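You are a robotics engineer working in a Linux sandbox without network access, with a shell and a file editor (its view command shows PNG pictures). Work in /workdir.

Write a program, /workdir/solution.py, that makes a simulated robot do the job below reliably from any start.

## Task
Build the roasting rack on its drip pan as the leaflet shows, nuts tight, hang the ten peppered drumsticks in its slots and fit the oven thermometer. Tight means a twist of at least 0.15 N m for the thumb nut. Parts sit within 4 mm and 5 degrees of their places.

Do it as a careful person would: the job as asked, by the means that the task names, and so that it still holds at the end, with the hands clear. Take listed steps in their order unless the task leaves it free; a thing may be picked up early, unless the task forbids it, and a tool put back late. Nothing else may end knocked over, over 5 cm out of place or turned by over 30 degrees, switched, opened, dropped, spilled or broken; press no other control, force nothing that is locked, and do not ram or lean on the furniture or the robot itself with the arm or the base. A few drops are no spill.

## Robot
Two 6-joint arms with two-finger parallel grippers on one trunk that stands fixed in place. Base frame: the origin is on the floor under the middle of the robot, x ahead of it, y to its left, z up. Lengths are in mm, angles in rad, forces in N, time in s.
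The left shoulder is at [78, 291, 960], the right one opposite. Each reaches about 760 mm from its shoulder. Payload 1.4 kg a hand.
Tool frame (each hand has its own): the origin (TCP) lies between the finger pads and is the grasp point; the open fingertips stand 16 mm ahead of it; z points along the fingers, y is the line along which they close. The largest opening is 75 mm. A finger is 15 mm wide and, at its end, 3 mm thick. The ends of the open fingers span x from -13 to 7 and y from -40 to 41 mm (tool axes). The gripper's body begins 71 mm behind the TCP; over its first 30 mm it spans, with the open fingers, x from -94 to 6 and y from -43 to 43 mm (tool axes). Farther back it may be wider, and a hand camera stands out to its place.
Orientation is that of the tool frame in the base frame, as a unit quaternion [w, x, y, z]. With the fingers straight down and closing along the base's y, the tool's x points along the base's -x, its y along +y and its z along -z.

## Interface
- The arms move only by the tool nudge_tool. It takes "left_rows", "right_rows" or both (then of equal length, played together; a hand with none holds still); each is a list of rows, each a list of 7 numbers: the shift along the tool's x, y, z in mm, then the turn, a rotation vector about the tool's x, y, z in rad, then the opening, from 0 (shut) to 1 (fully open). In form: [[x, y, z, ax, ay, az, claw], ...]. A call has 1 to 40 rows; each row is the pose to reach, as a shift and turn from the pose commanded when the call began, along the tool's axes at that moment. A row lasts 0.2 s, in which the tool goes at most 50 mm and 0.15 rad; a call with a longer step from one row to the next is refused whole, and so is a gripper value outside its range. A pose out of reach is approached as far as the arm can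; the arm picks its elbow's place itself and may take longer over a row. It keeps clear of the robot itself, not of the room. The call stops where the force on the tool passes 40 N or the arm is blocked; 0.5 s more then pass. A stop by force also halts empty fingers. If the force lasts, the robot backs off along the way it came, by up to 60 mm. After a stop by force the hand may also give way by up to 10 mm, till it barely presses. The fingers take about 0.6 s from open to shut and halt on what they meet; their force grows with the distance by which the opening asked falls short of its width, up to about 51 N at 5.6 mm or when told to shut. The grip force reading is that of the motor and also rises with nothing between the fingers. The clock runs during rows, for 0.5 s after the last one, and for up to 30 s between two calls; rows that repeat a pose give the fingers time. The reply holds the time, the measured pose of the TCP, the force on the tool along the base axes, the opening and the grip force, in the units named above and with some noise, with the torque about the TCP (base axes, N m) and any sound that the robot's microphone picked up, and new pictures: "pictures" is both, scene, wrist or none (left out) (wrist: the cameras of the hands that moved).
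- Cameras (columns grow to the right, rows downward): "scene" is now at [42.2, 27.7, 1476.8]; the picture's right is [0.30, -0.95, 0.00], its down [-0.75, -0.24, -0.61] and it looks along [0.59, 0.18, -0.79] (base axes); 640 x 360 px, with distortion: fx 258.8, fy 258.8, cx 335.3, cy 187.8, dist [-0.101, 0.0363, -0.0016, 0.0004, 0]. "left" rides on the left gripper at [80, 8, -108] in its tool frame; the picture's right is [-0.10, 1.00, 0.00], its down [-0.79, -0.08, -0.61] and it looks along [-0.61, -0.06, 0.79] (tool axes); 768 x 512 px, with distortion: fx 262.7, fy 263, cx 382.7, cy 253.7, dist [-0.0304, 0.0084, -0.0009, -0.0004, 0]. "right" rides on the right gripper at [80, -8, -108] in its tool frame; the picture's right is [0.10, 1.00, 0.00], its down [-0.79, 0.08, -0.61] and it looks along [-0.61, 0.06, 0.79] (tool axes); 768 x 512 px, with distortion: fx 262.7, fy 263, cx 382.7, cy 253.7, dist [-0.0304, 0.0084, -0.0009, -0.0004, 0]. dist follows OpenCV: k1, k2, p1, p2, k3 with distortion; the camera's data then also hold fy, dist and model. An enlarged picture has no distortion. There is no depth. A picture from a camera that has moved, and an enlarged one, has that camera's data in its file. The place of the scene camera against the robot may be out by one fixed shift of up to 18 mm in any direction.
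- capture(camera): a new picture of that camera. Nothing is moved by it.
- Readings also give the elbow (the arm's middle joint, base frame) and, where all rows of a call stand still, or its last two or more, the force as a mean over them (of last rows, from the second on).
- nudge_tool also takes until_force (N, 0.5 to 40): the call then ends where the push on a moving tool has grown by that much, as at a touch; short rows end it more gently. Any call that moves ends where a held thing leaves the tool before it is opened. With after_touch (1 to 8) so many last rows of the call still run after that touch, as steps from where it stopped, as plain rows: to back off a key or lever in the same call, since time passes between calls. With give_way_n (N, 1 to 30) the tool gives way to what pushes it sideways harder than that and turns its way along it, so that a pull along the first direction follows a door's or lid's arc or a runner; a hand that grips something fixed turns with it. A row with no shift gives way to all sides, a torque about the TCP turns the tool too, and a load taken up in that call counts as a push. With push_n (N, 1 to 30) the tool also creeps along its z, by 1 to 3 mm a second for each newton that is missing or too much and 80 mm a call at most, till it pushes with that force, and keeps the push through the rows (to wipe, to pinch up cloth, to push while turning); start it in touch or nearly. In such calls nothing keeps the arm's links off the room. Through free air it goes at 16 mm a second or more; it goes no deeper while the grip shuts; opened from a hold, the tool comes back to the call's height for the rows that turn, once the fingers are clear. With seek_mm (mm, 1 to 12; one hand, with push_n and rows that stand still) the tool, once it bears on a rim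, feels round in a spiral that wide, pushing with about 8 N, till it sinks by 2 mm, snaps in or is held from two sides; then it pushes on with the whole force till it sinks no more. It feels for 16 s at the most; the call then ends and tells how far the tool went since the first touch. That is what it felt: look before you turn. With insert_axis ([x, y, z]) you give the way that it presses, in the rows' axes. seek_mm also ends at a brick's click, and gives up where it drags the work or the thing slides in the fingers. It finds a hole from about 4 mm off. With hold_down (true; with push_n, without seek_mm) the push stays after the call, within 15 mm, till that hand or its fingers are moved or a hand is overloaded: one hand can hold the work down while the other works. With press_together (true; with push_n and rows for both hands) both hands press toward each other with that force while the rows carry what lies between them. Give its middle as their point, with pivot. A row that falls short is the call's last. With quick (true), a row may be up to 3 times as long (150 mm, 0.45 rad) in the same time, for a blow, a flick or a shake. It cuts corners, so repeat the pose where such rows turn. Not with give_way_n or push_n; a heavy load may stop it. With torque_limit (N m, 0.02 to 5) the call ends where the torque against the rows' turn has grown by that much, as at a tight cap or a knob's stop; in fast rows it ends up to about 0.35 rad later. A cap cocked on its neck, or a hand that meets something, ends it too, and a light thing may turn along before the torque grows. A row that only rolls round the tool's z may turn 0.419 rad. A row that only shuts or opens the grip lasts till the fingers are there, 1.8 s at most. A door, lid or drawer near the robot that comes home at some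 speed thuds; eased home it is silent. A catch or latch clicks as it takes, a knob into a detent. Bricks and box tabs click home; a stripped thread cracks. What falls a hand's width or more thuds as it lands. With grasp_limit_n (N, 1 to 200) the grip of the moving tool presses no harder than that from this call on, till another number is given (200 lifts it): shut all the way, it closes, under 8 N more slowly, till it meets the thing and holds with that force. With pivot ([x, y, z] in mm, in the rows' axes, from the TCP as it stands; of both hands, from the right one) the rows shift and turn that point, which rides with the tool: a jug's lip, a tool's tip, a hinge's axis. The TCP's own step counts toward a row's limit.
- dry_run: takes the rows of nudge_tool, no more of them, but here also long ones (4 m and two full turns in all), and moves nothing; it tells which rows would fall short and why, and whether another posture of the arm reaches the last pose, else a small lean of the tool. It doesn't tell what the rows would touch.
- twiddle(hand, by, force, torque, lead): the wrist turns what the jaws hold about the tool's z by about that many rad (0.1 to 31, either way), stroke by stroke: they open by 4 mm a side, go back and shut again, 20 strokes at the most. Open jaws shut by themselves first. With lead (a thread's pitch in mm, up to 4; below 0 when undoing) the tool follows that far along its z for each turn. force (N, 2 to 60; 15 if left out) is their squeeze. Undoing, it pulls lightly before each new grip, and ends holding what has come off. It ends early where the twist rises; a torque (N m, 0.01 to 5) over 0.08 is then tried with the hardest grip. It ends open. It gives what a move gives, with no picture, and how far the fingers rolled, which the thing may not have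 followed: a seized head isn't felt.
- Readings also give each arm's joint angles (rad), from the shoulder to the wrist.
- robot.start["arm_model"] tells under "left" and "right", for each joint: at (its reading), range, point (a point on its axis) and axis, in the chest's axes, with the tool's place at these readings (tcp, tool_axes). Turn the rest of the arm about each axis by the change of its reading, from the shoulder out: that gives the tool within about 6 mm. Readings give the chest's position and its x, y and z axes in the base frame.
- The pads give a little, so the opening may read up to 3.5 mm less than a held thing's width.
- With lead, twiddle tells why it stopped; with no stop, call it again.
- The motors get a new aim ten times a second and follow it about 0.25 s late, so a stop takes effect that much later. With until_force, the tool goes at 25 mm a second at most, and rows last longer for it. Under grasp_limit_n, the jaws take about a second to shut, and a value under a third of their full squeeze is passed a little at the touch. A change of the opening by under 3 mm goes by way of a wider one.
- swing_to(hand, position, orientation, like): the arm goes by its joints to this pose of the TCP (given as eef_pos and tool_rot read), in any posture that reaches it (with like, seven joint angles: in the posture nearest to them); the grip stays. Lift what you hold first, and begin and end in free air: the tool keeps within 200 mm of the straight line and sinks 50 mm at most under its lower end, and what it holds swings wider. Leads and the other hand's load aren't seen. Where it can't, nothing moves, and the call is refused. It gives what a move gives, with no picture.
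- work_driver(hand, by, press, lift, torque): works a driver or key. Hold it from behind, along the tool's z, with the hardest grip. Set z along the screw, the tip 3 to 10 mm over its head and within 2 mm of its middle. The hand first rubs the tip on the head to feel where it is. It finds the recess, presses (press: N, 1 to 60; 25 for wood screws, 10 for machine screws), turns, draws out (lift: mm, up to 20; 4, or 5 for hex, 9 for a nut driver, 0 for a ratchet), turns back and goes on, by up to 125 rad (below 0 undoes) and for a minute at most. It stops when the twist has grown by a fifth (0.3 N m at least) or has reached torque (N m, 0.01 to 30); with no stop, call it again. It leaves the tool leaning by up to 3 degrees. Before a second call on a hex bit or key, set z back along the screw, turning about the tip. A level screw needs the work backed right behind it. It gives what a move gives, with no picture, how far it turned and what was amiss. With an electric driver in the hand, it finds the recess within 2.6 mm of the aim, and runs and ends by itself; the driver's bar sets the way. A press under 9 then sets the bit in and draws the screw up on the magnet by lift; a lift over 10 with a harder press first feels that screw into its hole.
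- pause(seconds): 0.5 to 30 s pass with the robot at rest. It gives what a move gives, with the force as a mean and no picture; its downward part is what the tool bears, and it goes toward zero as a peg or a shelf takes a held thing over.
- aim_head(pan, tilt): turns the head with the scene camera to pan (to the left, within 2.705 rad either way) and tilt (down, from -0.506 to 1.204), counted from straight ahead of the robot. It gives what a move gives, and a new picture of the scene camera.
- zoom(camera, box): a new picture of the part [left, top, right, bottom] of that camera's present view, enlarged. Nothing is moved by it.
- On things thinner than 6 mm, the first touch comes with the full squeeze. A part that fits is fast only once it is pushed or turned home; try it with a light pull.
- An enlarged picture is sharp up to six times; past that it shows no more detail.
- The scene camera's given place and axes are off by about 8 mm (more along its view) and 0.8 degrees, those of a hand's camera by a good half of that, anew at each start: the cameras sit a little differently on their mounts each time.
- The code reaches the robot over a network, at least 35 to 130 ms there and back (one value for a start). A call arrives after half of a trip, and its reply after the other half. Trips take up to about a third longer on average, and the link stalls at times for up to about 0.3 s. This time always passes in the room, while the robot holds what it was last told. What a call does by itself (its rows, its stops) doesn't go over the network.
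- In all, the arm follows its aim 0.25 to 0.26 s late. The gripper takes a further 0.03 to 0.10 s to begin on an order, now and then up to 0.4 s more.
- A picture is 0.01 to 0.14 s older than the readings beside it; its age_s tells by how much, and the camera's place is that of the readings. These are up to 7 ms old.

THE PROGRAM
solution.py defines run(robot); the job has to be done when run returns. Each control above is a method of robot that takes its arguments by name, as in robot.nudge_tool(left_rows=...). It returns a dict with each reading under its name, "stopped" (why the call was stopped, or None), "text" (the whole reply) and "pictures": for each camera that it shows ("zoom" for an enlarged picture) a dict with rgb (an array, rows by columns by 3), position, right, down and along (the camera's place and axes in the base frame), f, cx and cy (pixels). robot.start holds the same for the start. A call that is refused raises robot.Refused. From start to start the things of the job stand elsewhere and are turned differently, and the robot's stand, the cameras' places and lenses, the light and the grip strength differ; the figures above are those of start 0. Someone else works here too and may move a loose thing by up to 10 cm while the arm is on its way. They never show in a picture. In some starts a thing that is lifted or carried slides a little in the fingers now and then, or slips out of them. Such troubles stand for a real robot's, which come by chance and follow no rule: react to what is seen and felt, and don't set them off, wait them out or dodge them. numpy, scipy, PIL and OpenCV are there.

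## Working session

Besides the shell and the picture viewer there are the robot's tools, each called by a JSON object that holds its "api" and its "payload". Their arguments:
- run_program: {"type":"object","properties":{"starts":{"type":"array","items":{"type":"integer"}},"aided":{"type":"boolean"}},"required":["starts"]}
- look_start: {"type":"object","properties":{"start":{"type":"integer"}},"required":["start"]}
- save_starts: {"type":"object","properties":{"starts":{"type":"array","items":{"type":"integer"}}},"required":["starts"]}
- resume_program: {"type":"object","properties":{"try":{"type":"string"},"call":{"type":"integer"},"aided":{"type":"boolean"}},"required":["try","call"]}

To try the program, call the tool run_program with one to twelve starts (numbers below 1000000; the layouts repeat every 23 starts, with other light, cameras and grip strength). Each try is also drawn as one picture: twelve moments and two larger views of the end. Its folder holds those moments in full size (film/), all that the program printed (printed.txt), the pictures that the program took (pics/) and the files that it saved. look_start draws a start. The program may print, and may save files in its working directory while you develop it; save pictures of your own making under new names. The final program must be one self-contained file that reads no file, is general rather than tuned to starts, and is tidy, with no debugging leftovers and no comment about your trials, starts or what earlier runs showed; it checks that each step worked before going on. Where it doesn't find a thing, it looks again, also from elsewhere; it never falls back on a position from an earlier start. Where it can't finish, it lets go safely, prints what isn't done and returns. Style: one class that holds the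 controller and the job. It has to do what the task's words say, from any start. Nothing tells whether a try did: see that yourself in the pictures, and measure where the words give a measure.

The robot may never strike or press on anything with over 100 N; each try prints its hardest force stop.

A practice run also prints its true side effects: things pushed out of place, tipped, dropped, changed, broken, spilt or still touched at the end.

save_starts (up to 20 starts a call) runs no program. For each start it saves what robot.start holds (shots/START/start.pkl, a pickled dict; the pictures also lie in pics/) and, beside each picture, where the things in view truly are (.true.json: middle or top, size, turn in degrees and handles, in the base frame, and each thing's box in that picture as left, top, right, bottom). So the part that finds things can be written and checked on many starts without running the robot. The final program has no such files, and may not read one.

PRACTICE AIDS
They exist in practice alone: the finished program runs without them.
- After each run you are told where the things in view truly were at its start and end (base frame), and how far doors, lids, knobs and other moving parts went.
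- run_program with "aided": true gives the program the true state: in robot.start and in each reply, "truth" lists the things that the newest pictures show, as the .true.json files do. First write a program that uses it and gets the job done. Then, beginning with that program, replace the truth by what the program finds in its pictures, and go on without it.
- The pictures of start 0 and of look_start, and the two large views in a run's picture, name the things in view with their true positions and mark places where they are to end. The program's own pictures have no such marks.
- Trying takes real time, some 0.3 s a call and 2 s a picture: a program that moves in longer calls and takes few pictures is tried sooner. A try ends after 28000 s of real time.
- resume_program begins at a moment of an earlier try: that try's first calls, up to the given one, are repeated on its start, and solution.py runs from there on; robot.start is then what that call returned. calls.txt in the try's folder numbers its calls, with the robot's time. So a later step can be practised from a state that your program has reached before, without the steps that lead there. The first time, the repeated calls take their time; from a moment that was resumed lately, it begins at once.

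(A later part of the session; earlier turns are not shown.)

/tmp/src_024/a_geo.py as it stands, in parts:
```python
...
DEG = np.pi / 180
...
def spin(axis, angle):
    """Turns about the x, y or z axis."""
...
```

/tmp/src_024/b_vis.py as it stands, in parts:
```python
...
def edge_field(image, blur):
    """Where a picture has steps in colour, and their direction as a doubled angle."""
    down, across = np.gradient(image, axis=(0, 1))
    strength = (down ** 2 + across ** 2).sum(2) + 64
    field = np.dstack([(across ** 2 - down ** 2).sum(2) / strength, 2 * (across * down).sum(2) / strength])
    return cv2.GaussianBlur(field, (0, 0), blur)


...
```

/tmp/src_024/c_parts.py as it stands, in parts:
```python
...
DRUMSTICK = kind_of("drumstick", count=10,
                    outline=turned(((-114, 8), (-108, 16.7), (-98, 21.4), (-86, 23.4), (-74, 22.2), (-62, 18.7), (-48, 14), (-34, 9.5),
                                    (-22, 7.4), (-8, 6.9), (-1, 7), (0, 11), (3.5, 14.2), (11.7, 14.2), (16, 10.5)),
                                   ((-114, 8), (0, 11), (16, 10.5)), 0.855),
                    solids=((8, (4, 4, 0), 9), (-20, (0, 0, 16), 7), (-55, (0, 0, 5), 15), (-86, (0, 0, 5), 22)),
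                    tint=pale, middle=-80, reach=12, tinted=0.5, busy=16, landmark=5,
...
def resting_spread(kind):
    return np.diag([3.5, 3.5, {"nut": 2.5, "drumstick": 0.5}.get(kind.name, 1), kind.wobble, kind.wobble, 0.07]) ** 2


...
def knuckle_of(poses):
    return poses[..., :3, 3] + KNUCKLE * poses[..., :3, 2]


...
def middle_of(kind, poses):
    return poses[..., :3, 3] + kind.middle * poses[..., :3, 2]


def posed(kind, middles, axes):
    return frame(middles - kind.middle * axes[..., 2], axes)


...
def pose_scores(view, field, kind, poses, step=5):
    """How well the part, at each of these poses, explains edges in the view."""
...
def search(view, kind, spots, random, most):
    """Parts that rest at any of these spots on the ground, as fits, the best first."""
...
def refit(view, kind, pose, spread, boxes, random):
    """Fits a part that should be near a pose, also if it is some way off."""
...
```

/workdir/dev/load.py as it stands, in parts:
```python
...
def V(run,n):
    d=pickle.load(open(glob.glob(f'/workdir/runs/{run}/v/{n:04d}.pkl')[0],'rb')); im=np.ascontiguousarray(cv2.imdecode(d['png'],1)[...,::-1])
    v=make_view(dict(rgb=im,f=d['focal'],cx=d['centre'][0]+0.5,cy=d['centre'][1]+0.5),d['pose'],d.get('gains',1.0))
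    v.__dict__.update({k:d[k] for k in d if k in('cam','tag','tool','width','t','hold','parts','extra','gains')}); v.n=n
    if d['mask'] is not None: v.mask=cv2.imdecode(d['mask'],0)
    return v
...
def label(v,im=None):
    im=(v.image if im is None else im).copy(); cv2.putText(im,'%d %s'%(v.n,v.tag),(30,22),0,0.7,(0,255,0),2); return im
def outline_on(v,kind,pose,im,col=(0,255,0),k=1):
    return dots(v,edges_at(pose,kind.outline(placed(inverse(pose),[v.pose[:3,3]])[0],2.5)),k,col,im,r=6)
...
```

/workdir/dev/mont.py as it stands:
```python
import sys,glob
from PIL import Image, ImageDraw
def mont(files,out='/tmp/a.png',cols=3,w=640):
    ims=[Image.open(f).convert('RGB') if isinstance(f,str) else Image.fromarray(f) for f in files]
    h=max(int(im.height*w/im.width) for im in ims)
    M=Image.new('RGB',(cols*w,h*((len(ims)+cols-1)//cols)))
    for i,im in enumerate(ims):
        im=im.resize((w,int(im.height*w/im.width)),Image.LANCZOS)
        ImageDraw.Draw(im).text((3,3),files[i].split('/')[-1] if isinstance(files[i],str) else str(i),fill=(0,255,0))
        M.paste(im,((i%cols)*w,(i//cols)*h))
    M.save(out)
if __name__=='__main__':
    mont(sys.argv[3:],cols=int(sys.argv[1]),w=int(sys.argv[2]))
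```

```bash
cd /workdir/runs; ls -d 024*; for r in 024_start215 024_start224; do echo == $r; grep -v "stops so far" $r/log.txt | grep -n -E "STEP drum|PICK.*drum|close|drawn|RECOVER|stock drum|hand found|aim_hand|left the tool" | cut -c1-210 | tail -60; done
```

```text
024_start207
024_start212
024_start214
024_start215
024_start217
024_start218
024_start219
024_start221
024_start222
024_start223
024_start224
024_start226
== 024_start215
160:[303 541s] STEP drumstick [-54.   44.5 907. ]
161:[303 541s] PICK left drumstick [ 75.1 231.6 768.3] t93 y-94 at 8.0 d8 h-94 l27 r0 -> [-54.  44. 907.] t0 h-90 l29 r0
163:[306 549s]   close True [ 75.6 229.5 767.7] t94 y-95
174:[327 593s]   aim_hand [-54.  44. 915.] left
177:[329 593s] RECOVER <run_path>.Trouble: a drumstick sits 3.2 mm off its place ['insist', 'fit', 'fit', 'hang_drumstick', 'confirm']
178:[332 599s] STEP drumstick [-54.   44.5 907. ]
179:[332 599s] PICK left drumstick [-55.3  46.2 827.2] t1 y107 at 8.0 d11 h-90 l29 r0 -> [-54.  44. 907.] t0 h-90 l29 r0
182:[335 606s]   close True [-54.   45.6 826.3] t1 y152
187:[351 633s] STEP drumstick [-108.    44.5  907. ]
188:[351 633s] PICK left drumstick [133.4 231.9 768.3] t93 y-87 at -84.0 d4 h111 l-27 r0 -> [-108.   44.  907.] t0 h-90 l20 r0
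190:[354 640s]   close True [135.1 232.5 767.9] t93 y-88
192:[362 662s]   drawn to [ 31.2 292.5 767.9] t93 y-88
193:[362 662s] PICK left drumstick [ 31.2 292.5 767.9] t93 y-88 at 8.0 d8 h-87 l-3 r0 -> [-108.   44.  907.] t0 h-90 l20 r0
195:[366 671s]   close True [ 31.2 290.3 767.8] t94 y-88
206:[386 708s] STEP drumstick [108.  -44.5 907. ]
207:[386 708s] PICK right drumstick [-139.5 -232.2  768.3] t93 y88 at 8.0 d8 h88 l27 r0 -> [108. -44. 907.] t0 h52 l50 r0
209:[389 715s]   close True [-140.4 -231.   768.3] t93 y87
221:[412 759s] STEP drumstick [ 54.  -44.5 907. ]
222:[412 759s] PICK right drumstick [  -2.6 -231.8  768.3] t93 y87 at 8.0 d8 h87 l26 r0 -> [ 54. -44. 907.] t0 h59 l40 r0
224:[415 766s]   close True [  -3.4 -231.4  768.2] t93 y87
236:[439 807s] STEP drumstick [  0.  -44.5 907. ]
237:[439 807s] PICK right drumstick [ -61.9 -232.   768.3] t93 y94 at 8.0 d8 h94 l27 r0 -> [  0. -44. 907.] t0 h67 l29 r0
239:[442 814s]   close True [ -62.8 -231.1  768.3] t93 y94
250:[461 848s] STEP drumstick [-54.  -44.5 907. ]
251:[461 848s] PICK right drumstick [  74.8 -231.9  768.3] t93 y94 at -84.0 d4 h-50 l42 r-1 -> [-54. -44. 907.] t0 h90 l29 r0
253:[464 855s]   close True [  74.1 -231.8  768.5] t94 y93
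255:[471 874s]   drawn to [  13.5 -266.8  768.5] t94 y93
256:[471 874s] PICK right drumstick [  13.5 -266.8  768.5] t94 y93 at 8.0 d8 h92 l6 r0 -> [-54. -44. 907.] t0 h90 l29 r0
258:[474 880s]   close True [  11.9 -261.3  766.9] t94 y99
259:[474 880s] PICK right drumstick [  11.9 -261.3  766.9] t94 y99 at 8.0 d8 h98 l5 r2 -> [-54. -44. 907.] t0 h90 l29 r0
261:[477 883s]   close True [  11.9 -261.3  766.9] t94 y99
272:[499 922s] STEP drumstick [-108.   -44.5  907. ]
273:[499 922s] PICK right drumstick [ 134.  -231.8  768.3] t93 y87 at -84.0 d4 h50 l37 r-1 -> [-108.  -44.  907.] t0 h90 l29 r0
275:[504 929s]   close True [ 132.4 -232.6  769.4] t93 y87
277:[510 947s]   ! nudge_tool ['stopped in row 4 (right hand): the held thing left the tool; the commanded pose is now the measured one']
278:[510 947s] RECOVER <run_path>.Trouble: the right arm was stopped: stopped in row 4 (right hand): the held thing left the tool; the commanded pose is now the measured one ['insist', 'fit', 'fit', 'hang_drums
279:[516 957s] STEP drumstick [-108.   -44.5  907. ]
280:[516 957s] PICK right drumstick [ 132.4 -232.6  769.4] t93 y87 at -84.0 d4 h50 l36 r-1 -> [-108.  -44.  907.] t0 h90 l29 r0
282:[521 964s]   close True [ 124.3 -230.   768.9] t93 y79
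284:[527 982s]   ! nudge_tool ['stopped in row 4 (right hand): the held thing left the tool; the commanded pose is now the measured one']
285:[527 982s] RECOVER <run_path>.Trouble: the right arm was stopped: stopped in row 4 (right hand): the held thing left the tool; the commanded pose is now the measured one ['insist', 'fit', 'fit', 'hang_drums
286:[533 992s] STEP drumstick [-108.   -44.5  907. ]
287:[533 992s] PICK right drumstick [ 124.3 -230.   768.9] t93 y79 at -84.0 d4 h60 l37 r-1 -> [-108.  -44.  907.] t0 h90 l29 r0
289:[538 999s] RECOVER <run_path>.Trouble: a drumstick is no longer where it was ['insist', 'fit', 'fit', 'hang_drumstick', 'bring', 'reach_for', 'reach_for', 'close_look', 'close_look']
290:[541 1006s] STEP drumstick [-108.   -44.5  907. ]
293:[558 1010s] stock drumstick 
294:[559 1021s]   aim_hand [ 124. -230.  769.] right
296:[560 1021s]   hand found drumstick [ 116.4 -228.9  768.3] t93 y66
297:[560 1021s] PICK right drumstick [ 116.4 -228.9  768.3] t93 y66 at -84.0 d4 h30 l27 r-2 -> [-108.  -44.  907.] t0 h90 l29 r0
299:[565 1026s]   close True [ 115.5 -229.8  768.7] t93 y67
300:[569 1041s]   ! nudge_tool ['stopped in row 13 (right hand): the held thing left the tool; the commanded pose is now the measured one']
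301:[569 1041s] RECOVER <run_path>.Trouble: the right arm was stopped: stopped in row 13 (right hand): the held thing left the tool; the commanded pose is now the measured one ['insist', 'fit', 'fit', 'hang_dru
302:[575 1050s] STEP drumstick [-108.   -44.5  907. ]
303:[575 1050s] PICK right drumstick [ 115.5 -229.8  768.7] t93 y67 at -84.0 d4 h66 l36 r0 -> [-108.  -44.  907.] t0 h90 l29 r0
305:[580 1057s] RECOVER <run_path>.Trouble: a drumstick is no longer where it was ['insist', 'fit', 'fit', 'hang_drumstick', 'bring', 'reach_for', 'reach_for', 'close_look', 'close_look']
306:[583 1065s] STEP drumstick [-108.   -44.5  907. ]
309:[600 1069s] stock drumstick [   8.  -225.5  768.3] t93 y52
310:[600 1069s] PICK right drumstick [   8.  -225.5  768.3] t93 y52 at 8.0 d8 h52 l16 r0 -> [-108.  -44.  907.] t0 h90 l29 r0
312:[605 1081s]   close True [  10.7 -223.9  768.2] t93 y51
326:[634 1159s]   close True [ 179.2 -489.5  745.3] t179 y-70
== 024_start224
181:[333 608s] PICK left drumstick [ 75.  231.7 768.3] t93 y-94 at 8.0 d8 h-94 l27 r0 -> [-54.  44. 907.] t0 h-90 l29 r0
183:[336 615s]   close True [ 75.2 230.  768.3] t93 y-95
195:[358 659s]   aim_hand [-54.  44. 915.] left
198:[360 659s] RECOVER <run_path>.Trouble: a drumstick sits 3.8 mm off its place ['insist', 'fit', 'fit', 'hang_drumstick', 'confirm']
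199:[363 665s] STEP drumstick [-54.   44.5 907. ]
200:[363 665s] PICK left drumstick [-54.5  47.4 827. ] t1 y104 at 8.0 d11 h-90 l29 r0 -> [-54.  44. 907.] t0 h-90 l29 r0
203:[366 671s]   close True [-53.   47.5 827.1] t1 y137
208:[381 695s] STEP drumstick [-108.    44.5  907. ]
209:[381 695s] PICK left drumstick [133.5 232.1 768.3] t93 y-87 at -84.0 d4 h111 l-27 r0 -> [-108.   44.  907.] t0 h-90 l20 r0
211:[384 701s]   close True [135.  231.6 768.2] t93 y-88
213:[392 723s]   drawn to [ 31.1 291.6 768.2] t93 y-88
214:[392 723s] PICK left drumstick [ 31.1 291.6 768.2] t93 y-88 at 8.0 d8 h-87 l-3 r0 -> [-108.   44.  907.] t0 h-90 l20 r0
216:[396 732s]   close True [ 31.2 292.1 768.1] t93 y-88
227:[416 769s] STEP drumstick [108.  -44.5 907. ]
228:[416 769s] PICK right drumstick [-140.4 -232.2  768.3] t93 y88 at 8.0 d8 h87 l26 r0 -> [108. -44. 907.] t0 h45 l40 r0
230:[419 776s]   close True [-141.5 -231.3  768.4] t93 y87
241:[439 812s] STEP drumstick [ 54.  -44.5 907. ]
242:[439 812s] PICK right drumstick [ -62.9 -232.   768.3] t93 y94 at 8.0 d8 h94 l27 r0 -> [ 54. -44. 907.] t0 h75 l40 r0
244:[442 819s]   close True [ -64.3 -230.4  768.4] t93 y93
255:[464 855s] STEP drumstick [  0.  -44.5 907. ]
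256:[464 855s] PICK right drumstick [  -3.4 -232.   768.3] t93 y87 at 8.0 d8 h87 l26 r0 -> [  0. -44. 907.] t0 h82 l29 r0
258:[467 862s]   close True [  -4.5 -231.7  768.3] t93 y86
269:[487 896s] STEP drumstick [-54.  -44.5 907. ]
270:[487 896s] PICK right drumstick [  74.2 -231.8  768.3] t93 y93 at 8.0 d8 h93 l26 r0 -> [-54. -44. 907.] t0 h90 l29 r0
272:[490 903s]   close True [  73.5 -230.1  768.4] t93 y93
282:[508 934s] STEP drumstick [-108.   -44.5  907. ]
283:[508 934s] PICK right drumstick [ 133.2 -232.   768.3] t93 y87 at -84.0 d4 h50 l27 r-1 -> [-108.  -44.  907.] t0 h90 l20 r0
285:[513 940s]   close True [ 131.9 -234.   768.1] t94 y86
287:[518 955s]   ! nudge_tool ['stopped in row 4 (right hand): the held thing left the tool; the commanded pose is now the measured one']
288:[518 955s] RECOVER <run_path>.Trouble: the right arm was stopped: stopped in row 4 (right hand): the held thing left the tool; the commanded pose is now the measured one ['insist', 'fit', 'fit', 'hang_drums
289:[524 964s] STEP drumstick [-108.   -44.5  907. ]
290:[524 964s] PICK right drumstick [ 131.9 -234.   768.1] t94 y86 at -84.0 d4 h68 l26 r-1 -> [-108.  -44.  907.] t0 h90 l20 r0
292:[529 971s] RECOVER <run_path>.Trouble: a drumstick is no longer where it was ['insist', 'fit', 'fit', 'hang_drumstick', 'bring', 'reach_for', 'reach_for', 'close_look', 'close_look']
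293:[532 980s] STEP drumstick [-108.   -44.5  907. ]
296:[543 983s] stock drumstick [ 160.  -171.5  768.3] t93 y-102
297:[543 983s] PICK right drumstick [ 160.  -171.5  768.3] t93 y-102 at -84.0 d4 h60 l42 r0 -> [-108.  -44.  907.] t0 h90 l20 r0
299:[548 994s] RECOVER <run_path>.Trouble: a drumstick is no longer where it was ['insist', 'fit', 'fit', 'hang_drumstick', 'bring', 'reach_for', 'reach_for', 'close_look', 'close_look']
300:[551 1003s] STEP drumstick [-108.   -44.5  907. ]
303:[562 1007s] stock drumstick 
304:[563 1016s]   aim_hand [ 132. -234.  768.] right
306:[566 1018s]   hand found drumstick [ 121.8 -232.   768.5] t93 y78
307:[566 1018s] PICK right drumstick [ 121.8 -232.   768.5] t93 y78 at 8.0 d8 h78 l47 r0 -> [-108.  -44.  907.] t0 h90 l20 r0
309:[571 1024s] RECOVER <run_path>.Trouble: a drumstick is no longer where it was ['insist', 'fit', 'fit', 'hang_drumstick', 'bring', 'reach_for', 'reach_for', 'close_look', 'close_look']
310:[574 1032s] STEP drumstick [-108.   -44.5  907. ]
313:[585 1035s] stock drumstick 
314:[586 1045s]   aim_hand [ 132. -234.  768.] right
316:[589 1046s]   hand found drumstick [ 123.3 -230.   768.6] t93 y78
317:[589 1046s] PICK right drumstick [ 123.3 -230.   768.6] t93 y78 at 8.0 d8 h78 l46 r0 -> [-108.  -44.  907.] t0 h90 l20 r0
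319:[594 1052s] RECOVER <run_path>.Trouble: a drumstick is no longer where it was ['insist', 'fit', 'fit', 'hang_drumstick', 'bring', 'reach_for', 'reach_for', 'close_look', 'close_look']
320:[597 1060s] STEP drumstick [-108.   -44.5  907. ]
323:[608 1064s] stock drumstick 
324:[609 1073s]   aim_hand [ 160. -172.  768.] right
326:[612 1075s]   hand found drumstick [ 125.  -234.3  767.5] t93 y81
327:[612 1075s] PICK right drumstick [ 125.  -234.3  767.5] t93 y81 at -84.0 d4 h45 l27 r-1 -> [-108.  -44.  907.] t0 h90 l20 r0
329:[617 1082s]   close True [ 121.9 -233.6  769.1] t95 y77
330:[623 1098s]   drawn to [   1.9 -233.6  769.1] t95 y77
331:[623 1098s] PICK right drumstick [   1.9 -233.6  769.1] t95 y77 at 8.0 d8 h77 l25 r0 -> [-108.  -44.  907.] t0 h90 l20 r0
333:[628 1102s]   close True [  10.5 -226.2  768.5] t93 y60
334:[628 1102s] PICK right drumstick [  10.5 -226.2  768.5] t93 y60 at 8.0 d8 h60 l26 r0 -> [-108.  -44.  907.] t0 h90 l20 r0
336:[633 1106s]   close True [  11.9 -225.1  768.5] t93 y61
```

```bash
cd /workdir/runs; grep -v "stops so far" 024_start217/log.txt | awk '/STEP therm/{f=1} f' | cut -c1-230 | head -80; cat /workdir/dev/load.py; cat /workdir/dev/t31.py
```

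```text
[465 834s] STEP thermometer [  0.   0. 866.]
[465 834s] PICK right thermometer [ 290.5 -450.7  747. ] t180 y72 at 18.0 d13 h6 l60 r-20 -> [-120. -313.  772.] t90 h-90 l-30 r0
[469 870s]   look right UNMATCHED
[470 870s]   close True [ 291.6 -451.   745.5] t179 y-71
[474 883s]   settle 3 [-1.2  0.3 -2. ]
[475 884s] RECOVER <run_path>.Trouble: the fingers shut to 0.0 mm on a thermometer ['insist', 'fit', 'fit', 'push_in', 'bring', 'pick_up', 'pick_up']
[480 893s] STEP thermometer [  0.   0. 866.]
[480 893s]   reclaim?
[483 894s]   fitted thermometer scene 0.05 [  0.8  -2.6 868. ] off [ 0.8 -2.6  2. ] [ 0.1 -0.1  0. ] TRUE [([307.0, -456.0, 780.0], 155.0, 180)]
[494 896s] stock thermometer [ 307.3 -457.6  747. ] t179 y88
[494 896s] PICK right thermometer [ 307.3 -457.6  747. ] t179 y88 at 18.0 d13 h-33 l69 r21 -> [ -84. -303.  772.] t90 h-60 l-19 r0
[498 933s]   look right UNMATCHED
[499 933s]   close True [ 305.2 -458.6  745.5] t179 y-92
[502 941s] RECOVER <run_path>.Trouble: the fingers shut to 0.0 mm on a thermometer ['insist', 'fit', 'fit', 'push_in', 'bring', 'pick_up', 'pick_up']
[507 950s] STEP thermometer [  0.   0. 866.]
[507 950s]   reclaim?
[510 952s]   fitted thermometer scene 0.05 [  0.4  -0.6 868.1] off [ 0.4 -0.6  2.1] [0.1 0.  0. ] TRUE [([331.0, -454.0, 780.0], 106.0, 180)]
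[521 954s] stock thermometer [ 331.4 -455.1  747. ] t180 y126
[521 954s] RECOVER <run_path>.Trouble: no thermometer is within reach ['insist', 'fit', 'fit', 'push_in', 'bring', 'next_move', 'clearing_move']
[523 964s] STEP thermometer [  0.   0. 866.]
[523 964s]   reclaim?
[526 966s]   fitted thermometer scene 0.05 [  0.4  -2.  867.7] off [ 0.4 -2.   1.7] [ 0. -0. -0.] TRUE [([331.0, -454.0, 780.0], 106.0, 180)]
[537 968s] stock thermometer [279.9 200.7 761.9] t92 y-78
[537 968s] PICK left thermometer [279.9 200.7 761.9] t92 y-78 at 8.0 d11 h100 l-7 r-44 -> [-85. 330. 750.] t72 h59 l-27 r0
[541 1006s]   look left UNMATCHED
[542 1006s] RECOVER <run_path>.Trouble: a thermometer is no longer where it was ['insist', 'fit', 'fit', 'push_in', 'bring', 'reach_for', 'reach_for', 'close_look', 'close_look']
[545 1015s] STEP thermometer [  0.   0. 866.]
[545 1015s]   reclaim?
[548 1016s]   fitted thermometer scene 0.05 [  0.3  -0.4 867.8] off [ 0.3 -0.4  1.8] [ 0. -0. -0.] TRUE [([331.0, -454.0, 780.0], 106.0, 180)]
[559 1018s] stock thermometer 
[560 1030s]   aim_hand [ 331. -455.  747.] right
[563 1032s]   look right UNMATCHED
[563 1032s]   hand found thermometer [ 329.5 -456.2  746.6] t180 y-155
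[563 1032s] RECOVER <run_path>.Trouble: no thermometer is within reach ['insist', 'fit', 'fit', 'push_in', 'bring', 'next_move', 'clearing_move']
[566 1040s] STEP thermometer [  0.   0. 866.]
[566 1040s]   reclaim?
[569 1041s]   fitted thermometer scene 0.05 [  0.8  -1.6 868.8] off [ 0.8 -1.6  2.8] [-0.1 -0.2  0. ] TRUE [([331.0, -454.0, 780.0], 106.0, 180)]
[580 1043s] stock thermometer 
[581 1054s]   aim_hand [ 331. -455.  747.] right
[584 1056s]   look right UNMATCHED
[584 1056s]   hand found thermometer [ 329.3 -455.8  746.8] t180 y-9
[584 1056s] RECOVER <run_path>.Trouble: no thermometer is within reach ['insist', 'fit', 'fit', 'push_in', 'bring', 'next_move', 'clearing_move']
[587 1063s] STEP thermometer [  0.   0. 866.]
[587 1063s]   reclaim?
[590 1065s]   fitted thermometer scene 0.05 [  0.9  -1.6 868.5] off [ 0.9 -1.6  2.5] [-0.  -0.1 -0. ] TRUE [([331.0, -454.0, 780.0], 106.0, 180)]
[601 1067s] stock thermometer 
[602 1080s]   aim_hand [280. 201. 762.] left
[603 1080s]   look left 57 0.69 [0.2 1.9 0.8] [ 0.  -0.   0.3]
[603 1080s]   hand found thermometer [287.6 191.3 762.6] t90 y-87
[603 1080s] PICK left thermometer [287.6 191.3 762.6] t90 y-87 at 18.0 d13 h-59 l49 r41 -> [-153.  247.  772.] t90 h-30 l29 r0
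[605 1113s]   look left 51 0.85 [-0.8 -0.4 -0.7] [-0.1  0.1 -0. ]
[606 1113s] RECOVER <run_path>.Trouble: a thermometer is no longer where it was ['insist', 'fit', 'fit', 'push_in', 'bring', 'reach_for', 'reach_for', 'close_look', 'close_look']
[609 1126s] STEP thermometer [  0.   0. 866.]
[609 1126s]   reclaim?
[612 1128s]   fitted thermometer scene 0.05 [  0.8  -2.  868. ] off [ 0.8 -2.   2. ] [ 0.  -0.1 -0. ] TRUE [([331.0, -454.0, 780.0], 106.0, 180)]
[623 1130s] stock thermometer 
[624 1143s]   aim_hand [ 330. -456.  747.] right
[627 1145s]   look right UNMATCHED
[627 1145s]   hand found thermometer [ 328.4 -456.   747. ] t180 y-163
[627 1145s] RECOVER <run_path>.Trouble: no thermometer is within reach ['insist', 'fit', 'fit', 'push_in', 'bring', 'next_move', 'clearing_move']
[631 1154s] FINAL [([106.0, 46.0, 858.0], -37.0, 0), ([-1.0, 46.0, 858.0], -74.0, 0), ([54.0, 47.0, 858.0], -66.0, 0), ([-53.0, 46.0, 858.0], -91.0, 0), ([-106.0, 43.0, 858.0], -90.0, 0), ([108.0, -43.0, 858.0], 55.0, 0), ([-1.0, 
[631 1154s] END real 2235 cpu 326
import glob,pickle,sys,json,time
sys.path.insert(0,'/workdir/dev')
from mont import mont
_src=''.join(open(f).read() for f in sorted(glob.glob('/workdir/src/[a-y]_*.py')))
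exec(compile(_src,'src','exec'))
np.set_printoptions(precision=2,suppress=True,linewidth=170)
def truth0(s):
    return json.load(open(f'/workdir/shots/{s}/pics/000_scene.true.json'))['things']
def dots(view,X,k=1,col=(0,255,0),im=None,r=6):
    im=cv2.resize(view.image,None,fx=k,fy=k,interpolation=cv2.INTER_CUBIC) if im is None else im
    for u in (project(view,np.asarray(X)[:,:3])+0.5)*k-0.5:
        if np.abs(u).max()<5000: cv2.circle(im,(int(round(u[0]*8)),int(round(u[1]*8))),r,col,-1,cv2.LINE_AA,3)
    return im
class Fake:
    def __init__(s,start): s.start=start; s.next=None
    def __getattr__(s,n):
        if n.startswith('__'): raise AttributeError(n)
        return lambda **k:s.next
def V(run,n):
    d=pickle.load(open(glob.glob(f'/workdir/runs/{run}/v/{n:04d}.pkl')[0],'rb')); im=np.ascontiguousarray(cv2.imdecode(d['png'],1)[...,::-1])
    v=make_view(dict(rgb=im,f=d['focal'],cx=d['centre'][0]+0.5,cy=d['centre'][1]+0.5),d['pose'],d.get('gains',1.0))
    v.__dict__.update({k:d[k] for k in d if k in('cam','tag','tool','width','t','hold','parts','extra','gains')}); v.n=n
    if d['mask'] is not None: v.mask=cv2.imdecode(d['mask'],0)
    return v
def VS(run,tag=None):
    out=[]
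    for f in sorted(glob.glob(f'/workdir/runs/{run}/v/*.pkl')):
        d=pickle.load(open(f,'rb'))
        if tag is None or tag in d['tag']: out.append((int(f[-8:-4]),d['cam'],d['tag'],round(d['focal'])))
    return out
def CP(run,name):
    import base64,zlib
    b=RackBuilder.__new__(RackBuilder); b.__dict__.update(pickle.loads(zlib.decompress(base64.b64decode(open(glob.glob(f'/workdir/runs/{run}/cp_{name}.txt')[0]).read()))))
    for p in getattr(b,'parts',[]): p.kind=globals()[p.kind.upper()]
    return b
def label(v,im=None):
    im=(v.image if im is None else im).copy(); cv2.putText(im,'%d %s'%(v.n,v.tag),(30,22),0,0.7,(0,255,0),2); return im
def outline_on(v,kind,pose,im,col=(0,255,0),k=1):
    return dots(v,edges_at(pose,kind.outline(placed(inverse(pose),[v.pose[:3,3]])[0],2.5)),k,col,im,r=6)
def drawn(v):
    im=v.image.copy()
    for name,p in v.parts: outline_on(v,globals()[name.upper()],p,im)
    if getattr(v,'hold',None): outline_on(v,globals()[v.hold[0].upper()],v.tool@v.hold[1],im,(0,255,255))
    for name,p in getattr(v,'extra',[]):
        if name.startswith('mouth'):
            k=globals()[name[6:].upper()]; m=shifted(p,k.depth*UP); dots(v,edges_at(m,k.mouth(placed(inverse(m),[v.pose[:3,3]])[0],1.5)),1,(255,0,255),im); continue
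        outline_on(v,globals()[name.upper()],p,im,(255,0,255))
    return label(v,im)
def PICS(run):
    import os
    from PIL import Image
    d=f'/workdir/runs/{run}/'; fs=sorted((f for f in os.listdir(d+'pics') if f.endswith('.png') and not f.startswith('000')),key=lambda f:int(f.split('_')[0]))
    calls=[l.split() for l in open(d+'calls.txt') if l.split()[-1] in('aim_head','zoom','capture')]
    assert len(fs)==len(calls),(len(fs),len(calls))
    idx={int(c[0]):f for c,f in zip(calls,fs)}
    def get(n):
        p=json.load(open(d+'pics/'+idx[n][:-4]+'.json')); p['rgb']=np.array(Image.open(d+'pics/'+idx[n]).convert('RGB')); return p
    return idx,get
from load import *
run=sys.argv[1]; ims=[]
for a in sys.argv[3:]:
    if ':' in a: run,a=a.split(':')
    im=drawn(V(run,int(a))); k=min(640/im.shape[1],427/im.shape[0]); im=cv2.resize(im,None,fx=k,fy=k,interpolation=cv2.INTER_AREA)
    ims.append(cv2.copyMakeBorder(im,0,427,0,640,0)[:427,:640])
c=int(sys.argv[2])
while len(ims)%c: ims.append(ims[0]*0)
cv2.imwrite('/tmp/a.png',np.vstack([np.hstack(ims[i:i+c]) for i in range(0,len(ims),c)])[...,::-1])
```

```bash
cd /workdir/dev; ls ../runs/024_start224/v | sed 's/.pkl//' | awk '$1>=510 && $1<=620' | tr '\n' ' '; echo; ls ../runs/024_start217/v | sed 's/.pkl//' | awk '$1>=465 && $1<=510' | tr '\n' ' '; echo; ls ../runs/024_start215/v | sed 's/.pkl//' | awk '$1>=500 && $1<=585' | tr '\n' ' '
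```

```text
0510 0511 0512 0513 0523 0524 0526 0527 0528 0529 0531 0532 0533 0534 0535 0536 0537 0543 0545 0546 0547 0548 0550 0551 0552 0553 0554 0555 0556 0562 0564 0565 0566 0568 0569 0570 0571 0573 0574 0575 0576 0577 0578 0579 0585 0587 0588 0589 0591 0592 0593 0594 0596 0597 0598 0599 0600 0601 0602 0608 0610 0611 0612 0614 0615 0616 0617 
0465 0467 0468 0469 0470 0479 0480 0481 0482 0483 0484 0485 0494 0496 0497 0498 0499 0506 0507 0508 0509 0510 
0501 0502 0503 0504 0515 0516 0518 0519 0520 0521 0532 0533 0535 0536 0537 0538 0540 0541 0542 0543 0544 0545 0546 0558 0560 0562 0563 0564 0565 0574 0575 0577 0578 0579 0580 0582 0583 0584 0585 
```

```bash
cd /workdir/dev; python t31.py 024_start224 3 512 513 528 529 570 571 593 594 617 && cp /tmp/a.png /tmp/a1.png; python t31.py 024_start217 3 468 469 470 497 498 499 && cp /tmp/a.png /tmp/a2.png
```

```text
(no output)
```

View /tmp/a1.png

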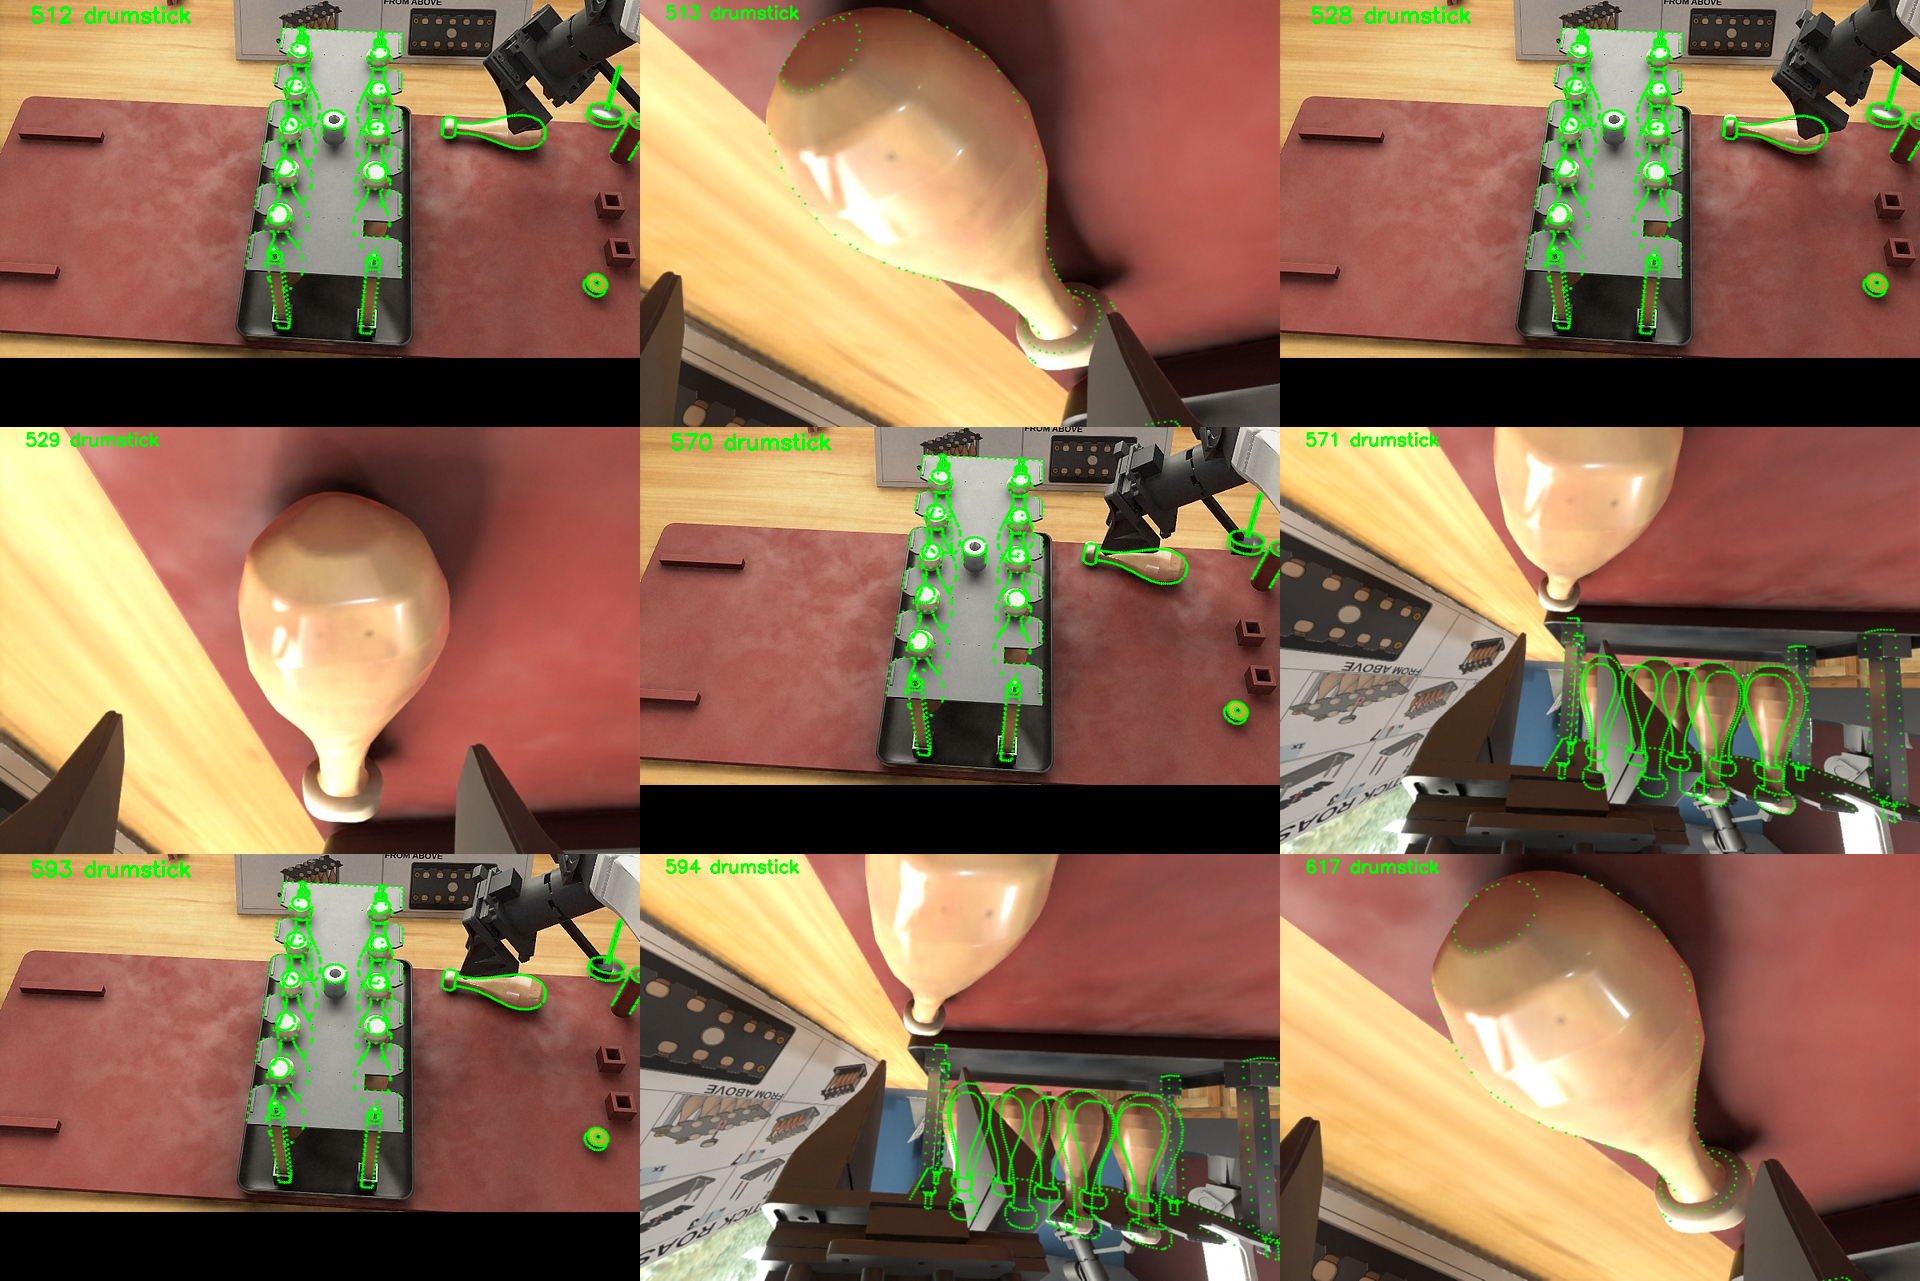

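View /tmp/a2.png

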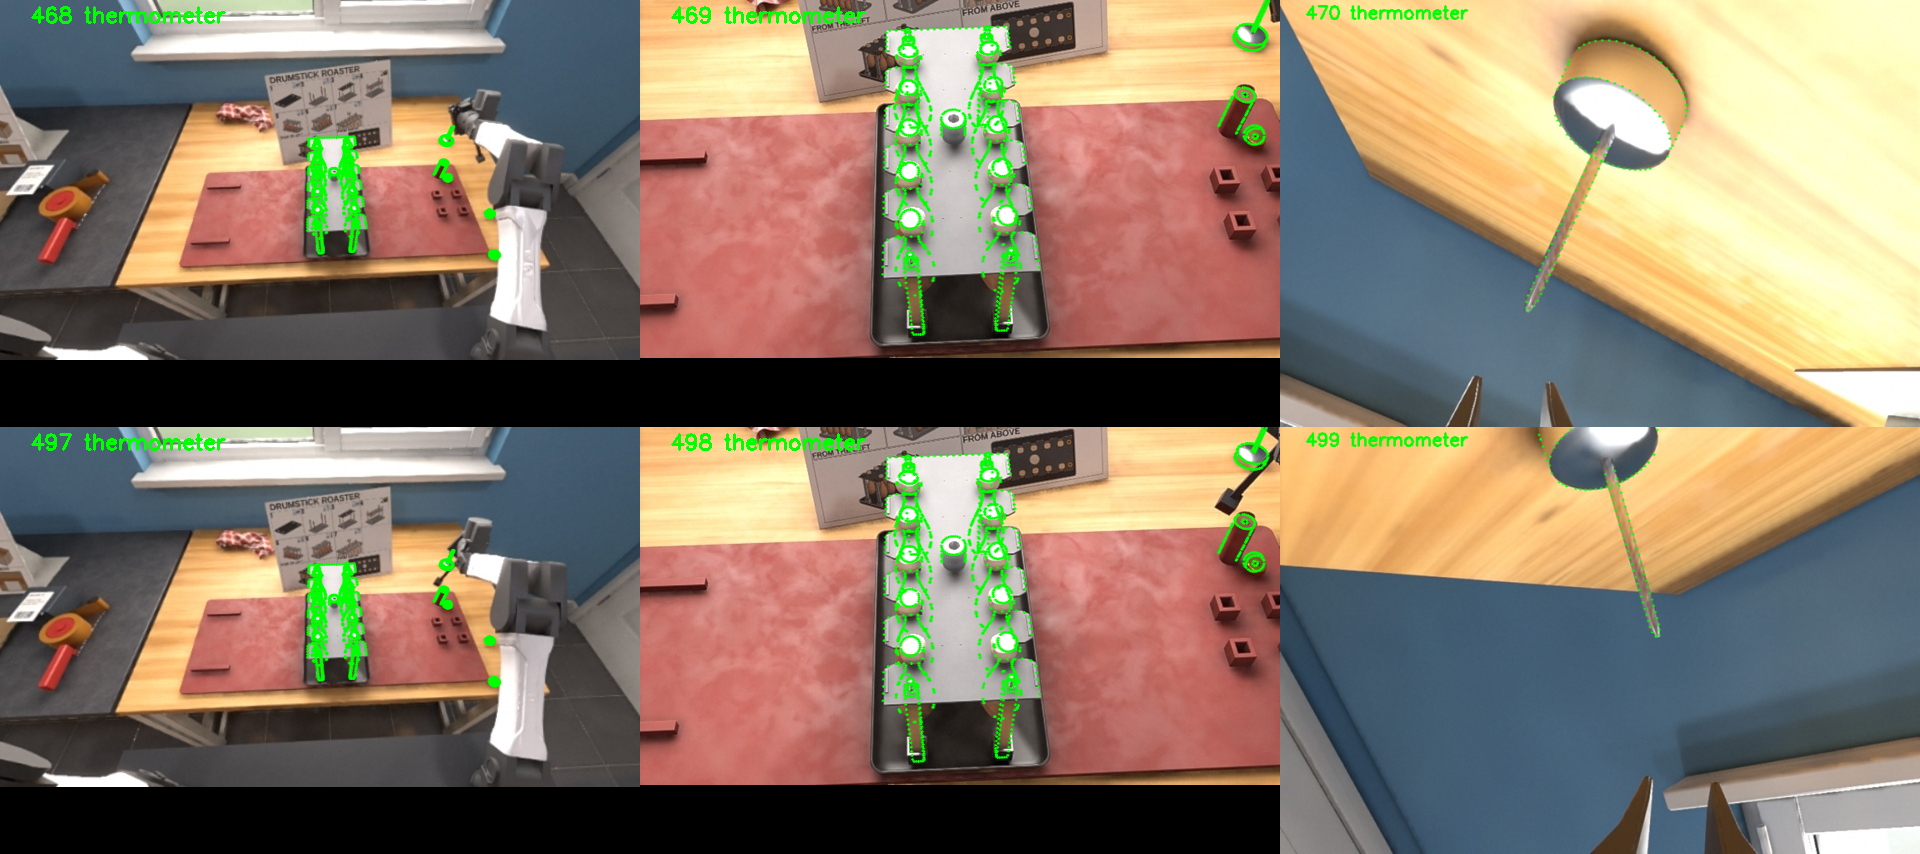

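```bash
cd /workdir/dev; grep -h "no longer where" ../runs/024*/log.txt ../runs/023*/log.txt | grep drum | wc -l; cat > t117.py <<'E'
from load import *
import re,os
cases=[]
for run in sorted(glob.glob('/workdir/runs/02[34]*')):
    L=[l for l in open(run+'/log.txt') if 'stops so far' not in l]
    for i,l in enumerate(L):
        if 'RECOVER' in l and 'a drumstick is no longer' in l:
            n=int(l[1:].split()[0])
            pk=[x for x in L[:i] if 'PICK' in x][-1]
            m=re.search(r'\[\s*(-?[\d.]+)\s+(-?[\d.]+)\s+(-?[\d.]+)\s*\] t(\d+) y(-?\d+)',pk)
            cases.append((os.path.basename(run),n,[float(x) for x in m.groups()]))
ims=[]
for run,n,(x,y,z,t,yaw) in cases:
    try: v=V(run,n)
    except Exception as e: print(run,n,'none'); continue
    pose=posed(DRUMSTICK,np.array([x,y,z]),spin(2,yaw*DEG)@spin(1,t*DEG))
    rnd=np.random.default_rng(0)
    f=refit(v,DRUMSTICK,pose,resting_spread(DRUMSTICK),(),rnd)
    sc=pose_scores(v,edge_field(v.soft,v.scale),DRUMSTICK,np.array([f.pose,pose]),2.5)
    print(run,n,'hits',f.hits,'share %.2f'%f.share,sc,'kn',(knuckle_of(f.pose)-knuckle_of(pose)),'mid',middle_of(DRUMSTICK,f.pose)-middle_of(DRUMSTICK,pose))
    im=v.image.copy(); outline_on(v,DRUMSTICK,pose,im,(0,0,255)); outline_on(v,DRUMSTICK,f.pose,im); im=label(v,im)
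    ims.append(cv2.resize(im,(576,384),interpolation=cv2.INTER_AREA))
while len(ims)%3: ims.append(ims[0]*0)
cv2.imwrite('/tmp/a.png',np.vstack([np.hstack(ims[i:i+3]) for i in range(0,min(len(ims),12),3)])[...,::-1])
E
python t117.py; sed -n 1,400p ../src/b_vis.py | grep -n "def fit_edges" -A62
```

```text
10
023_start128 658 hits 7 share 0.09 [0.02 0.01] kn [-1.91  1.11 -0.36] mid [10.24  0.88 -0.01]
024_start207 595 hits 30 share 0.46 [0.32 0.18] kn [-1.24 -0.    1.67] mid [-3.06  0.01 -1.04]
024_start207 617 hits 17 share 0.14 [0.04 0.03] kn [ 0.29  0.27 -0.47] mid [-0.07  0.19  0.37]
024_start215 538 hits 42 share 0.46 [0.24 0.02] kn [14.33 -4.79 -0.25] mid [-6.    1.74 -1.57]
024_start215 580 hits 4 share 0.05 [ 0.01 -0.01] kn [-3.32  0.61 -0.47] mid [-2.99  0.49 -0.16]
024_start222 501 hits 23 share 0.16 [0.07 0.03] kn [-1.99  0.55  0.68] mid [-1.72  0.48 -0.54]
024_start224 529 hits 43 share 0.43 [0.32 0.03] kn [10.51  3.75  2.99] mid [-3.63  5.8   1.23]
024_start224 548 hits 19 share 0.18 [0.04 0.03] kn [-0.9  -0.93 -0.05] mid [ 0.29 -1.16 -0.61]
024_start224 571 hits 24 share 0.39 [0.29 0.18] kn [ 0.55  1.42 -1.35] mid [ 2.01  1.16 -0.61]
024_start224 594 hits 24 share 0.38 [0.27 0.09] kn [ 1.49 -1.21 -0.53] mid [ 2.13 -1.35 -0.6 ]
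120:def fit_edges(views, shape, spread, reaches=(6, 3, 2), start=None):
121-    """Finds the parameters at which shape(parameters, view) lies on the edges in the views.
122-
123-    The spread is that of the parameters about zero, as deviations or as a covariance."""
124-    spread = np.asarray(spread, float)
125-    covariance = spread if spread.ndim == 2 else np.diag(spread ** 2)
126-    prior, probes = np.linalg.inv(covariance), np.diag(np.sqrt(np.diag(covariance)) * 1e-3)
127-    values = np.zeros(len(prior)) if start is None else np.array(start, float)
128-    for reach in reaches:
129-        matches = [match_edges(view, shape(values, view), reach) for view in views]
130-
131-        def misses(at):
132-            return np.concatenate([((project(view, shape(at, view)[:, :3]) - pixels) * normals).sum(1)[found] / view.scale
133-                                   for view, (pixels, normals, _, found) in zip(views, matches)])
134-
135-        miss = misses(values)
136-        slopes = np.array([(misses(values + probe) - miss) / probe.sum() for probe in probes]).T
137-        step = np.zeros(len(values))
138-        for width in np.geomspace(reach / 2, max(0.3, reach / 6), 6):
139-            weights = 1 / (1 + ((miss + slopes @ step) / width) ** 2) / (0.1 + len(miss) / 200)
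140-            information = slopes.T @ (slopes * weights[:, None])
141-            step = -np.linalg.solve(information + prior, slopes.T @ (weights * miss) + prior @ values)
142-        values = values + step
143-    hits = int((np.abs(miss + slopes @ step) < 0.9).sum())
144-    return Record(values=values, covariance=np.linalg.inv(information + prior), hits=hits,
145-                  share=hits / max(1, sum(match[2].sum() for match in matches)))
146-
147-
148-def redness(view):
149-    """A picture that is light on the mat, and dark on wood, which is more yellow, and on grey."""
150-    return 500 * np.clip(cv2.GaussianBlur(np.log(view.soft + 10) @ np.float32([1, -2, 1]), (0, 0), 1), 0.1, 0.3)[..., None]
151-
152-
153-def finger_edges(opening):
154-    """The outline of both fingers as the hand's camera sees it, in the tool frame."""
155-    edges = np.vstack([line_edges((6.3, 2.3, 15), (7, 7.4, -14.4), 10)[:-1], line_edges((7, 7.4, -14.4), (8.2, 23.5, -54.7), 12)[1:-3],
156-                       line_edges((7, 0.25, 14.8), (-5.6, -0.3, 16.2), 4), line_edges((-5.6, -0.3, 16.2), (-41, 1.2, -25), 14)[1:],
157-                       [[6.1, 1.8, 15.4, 0, 1, 0]]]) + [0, opening / 2, 0, 0, 0, 0]
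158-    return np.vstack([edges, edges * [1, -1, 1, 1, -1, 1]])
159-
160-
161-def edge_field(image, blur):
162-    """Where a picture has steps in colour, and their direction as a doubled angle."""
163-    down, across = np.gradient(image, axis=(0, 1))
164-    strength = (down ** 2 + across ** 2).sum(2) + 64
165-    field = np.dstack([(across ** 2 - down ** 2).sum(2) / strength, 2 * (across * down).sum(2) / strength])
166-    return cv2.GaussianBlur(field, (0, 0), blur)
167-
168-
169-def edge_scores(view, field, edges):
170-    """For stacks of edges: how much of each stack lies along steps in colour."""
171-    scores = []
172-    for part in np.array_split(edges, len(edges) // 2000 + 1):
173-        pixels, normals = project_edges(view, part)
174-        doubled = np.stack([normals[..., 0] ** 2 - normals[..., 1] ** 2, 2 * normals[..., 0] * normals[..., 1]], -1)
175-        scores.append(((sample(field, pixels) * doubled).sum(-1) * in_view(view, pixels)).mean(-1))
176-    return np.concatenate(scores)
177-
178-
179-def level_search(view, image, edges, stages):
180-    """The shift and turn on the level that lay some edges best on the steps in an image.
181-
182-    A stage is: a step in place, a step in angle, how many steps are tried each way in x, y and angle, and a blur."""
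```

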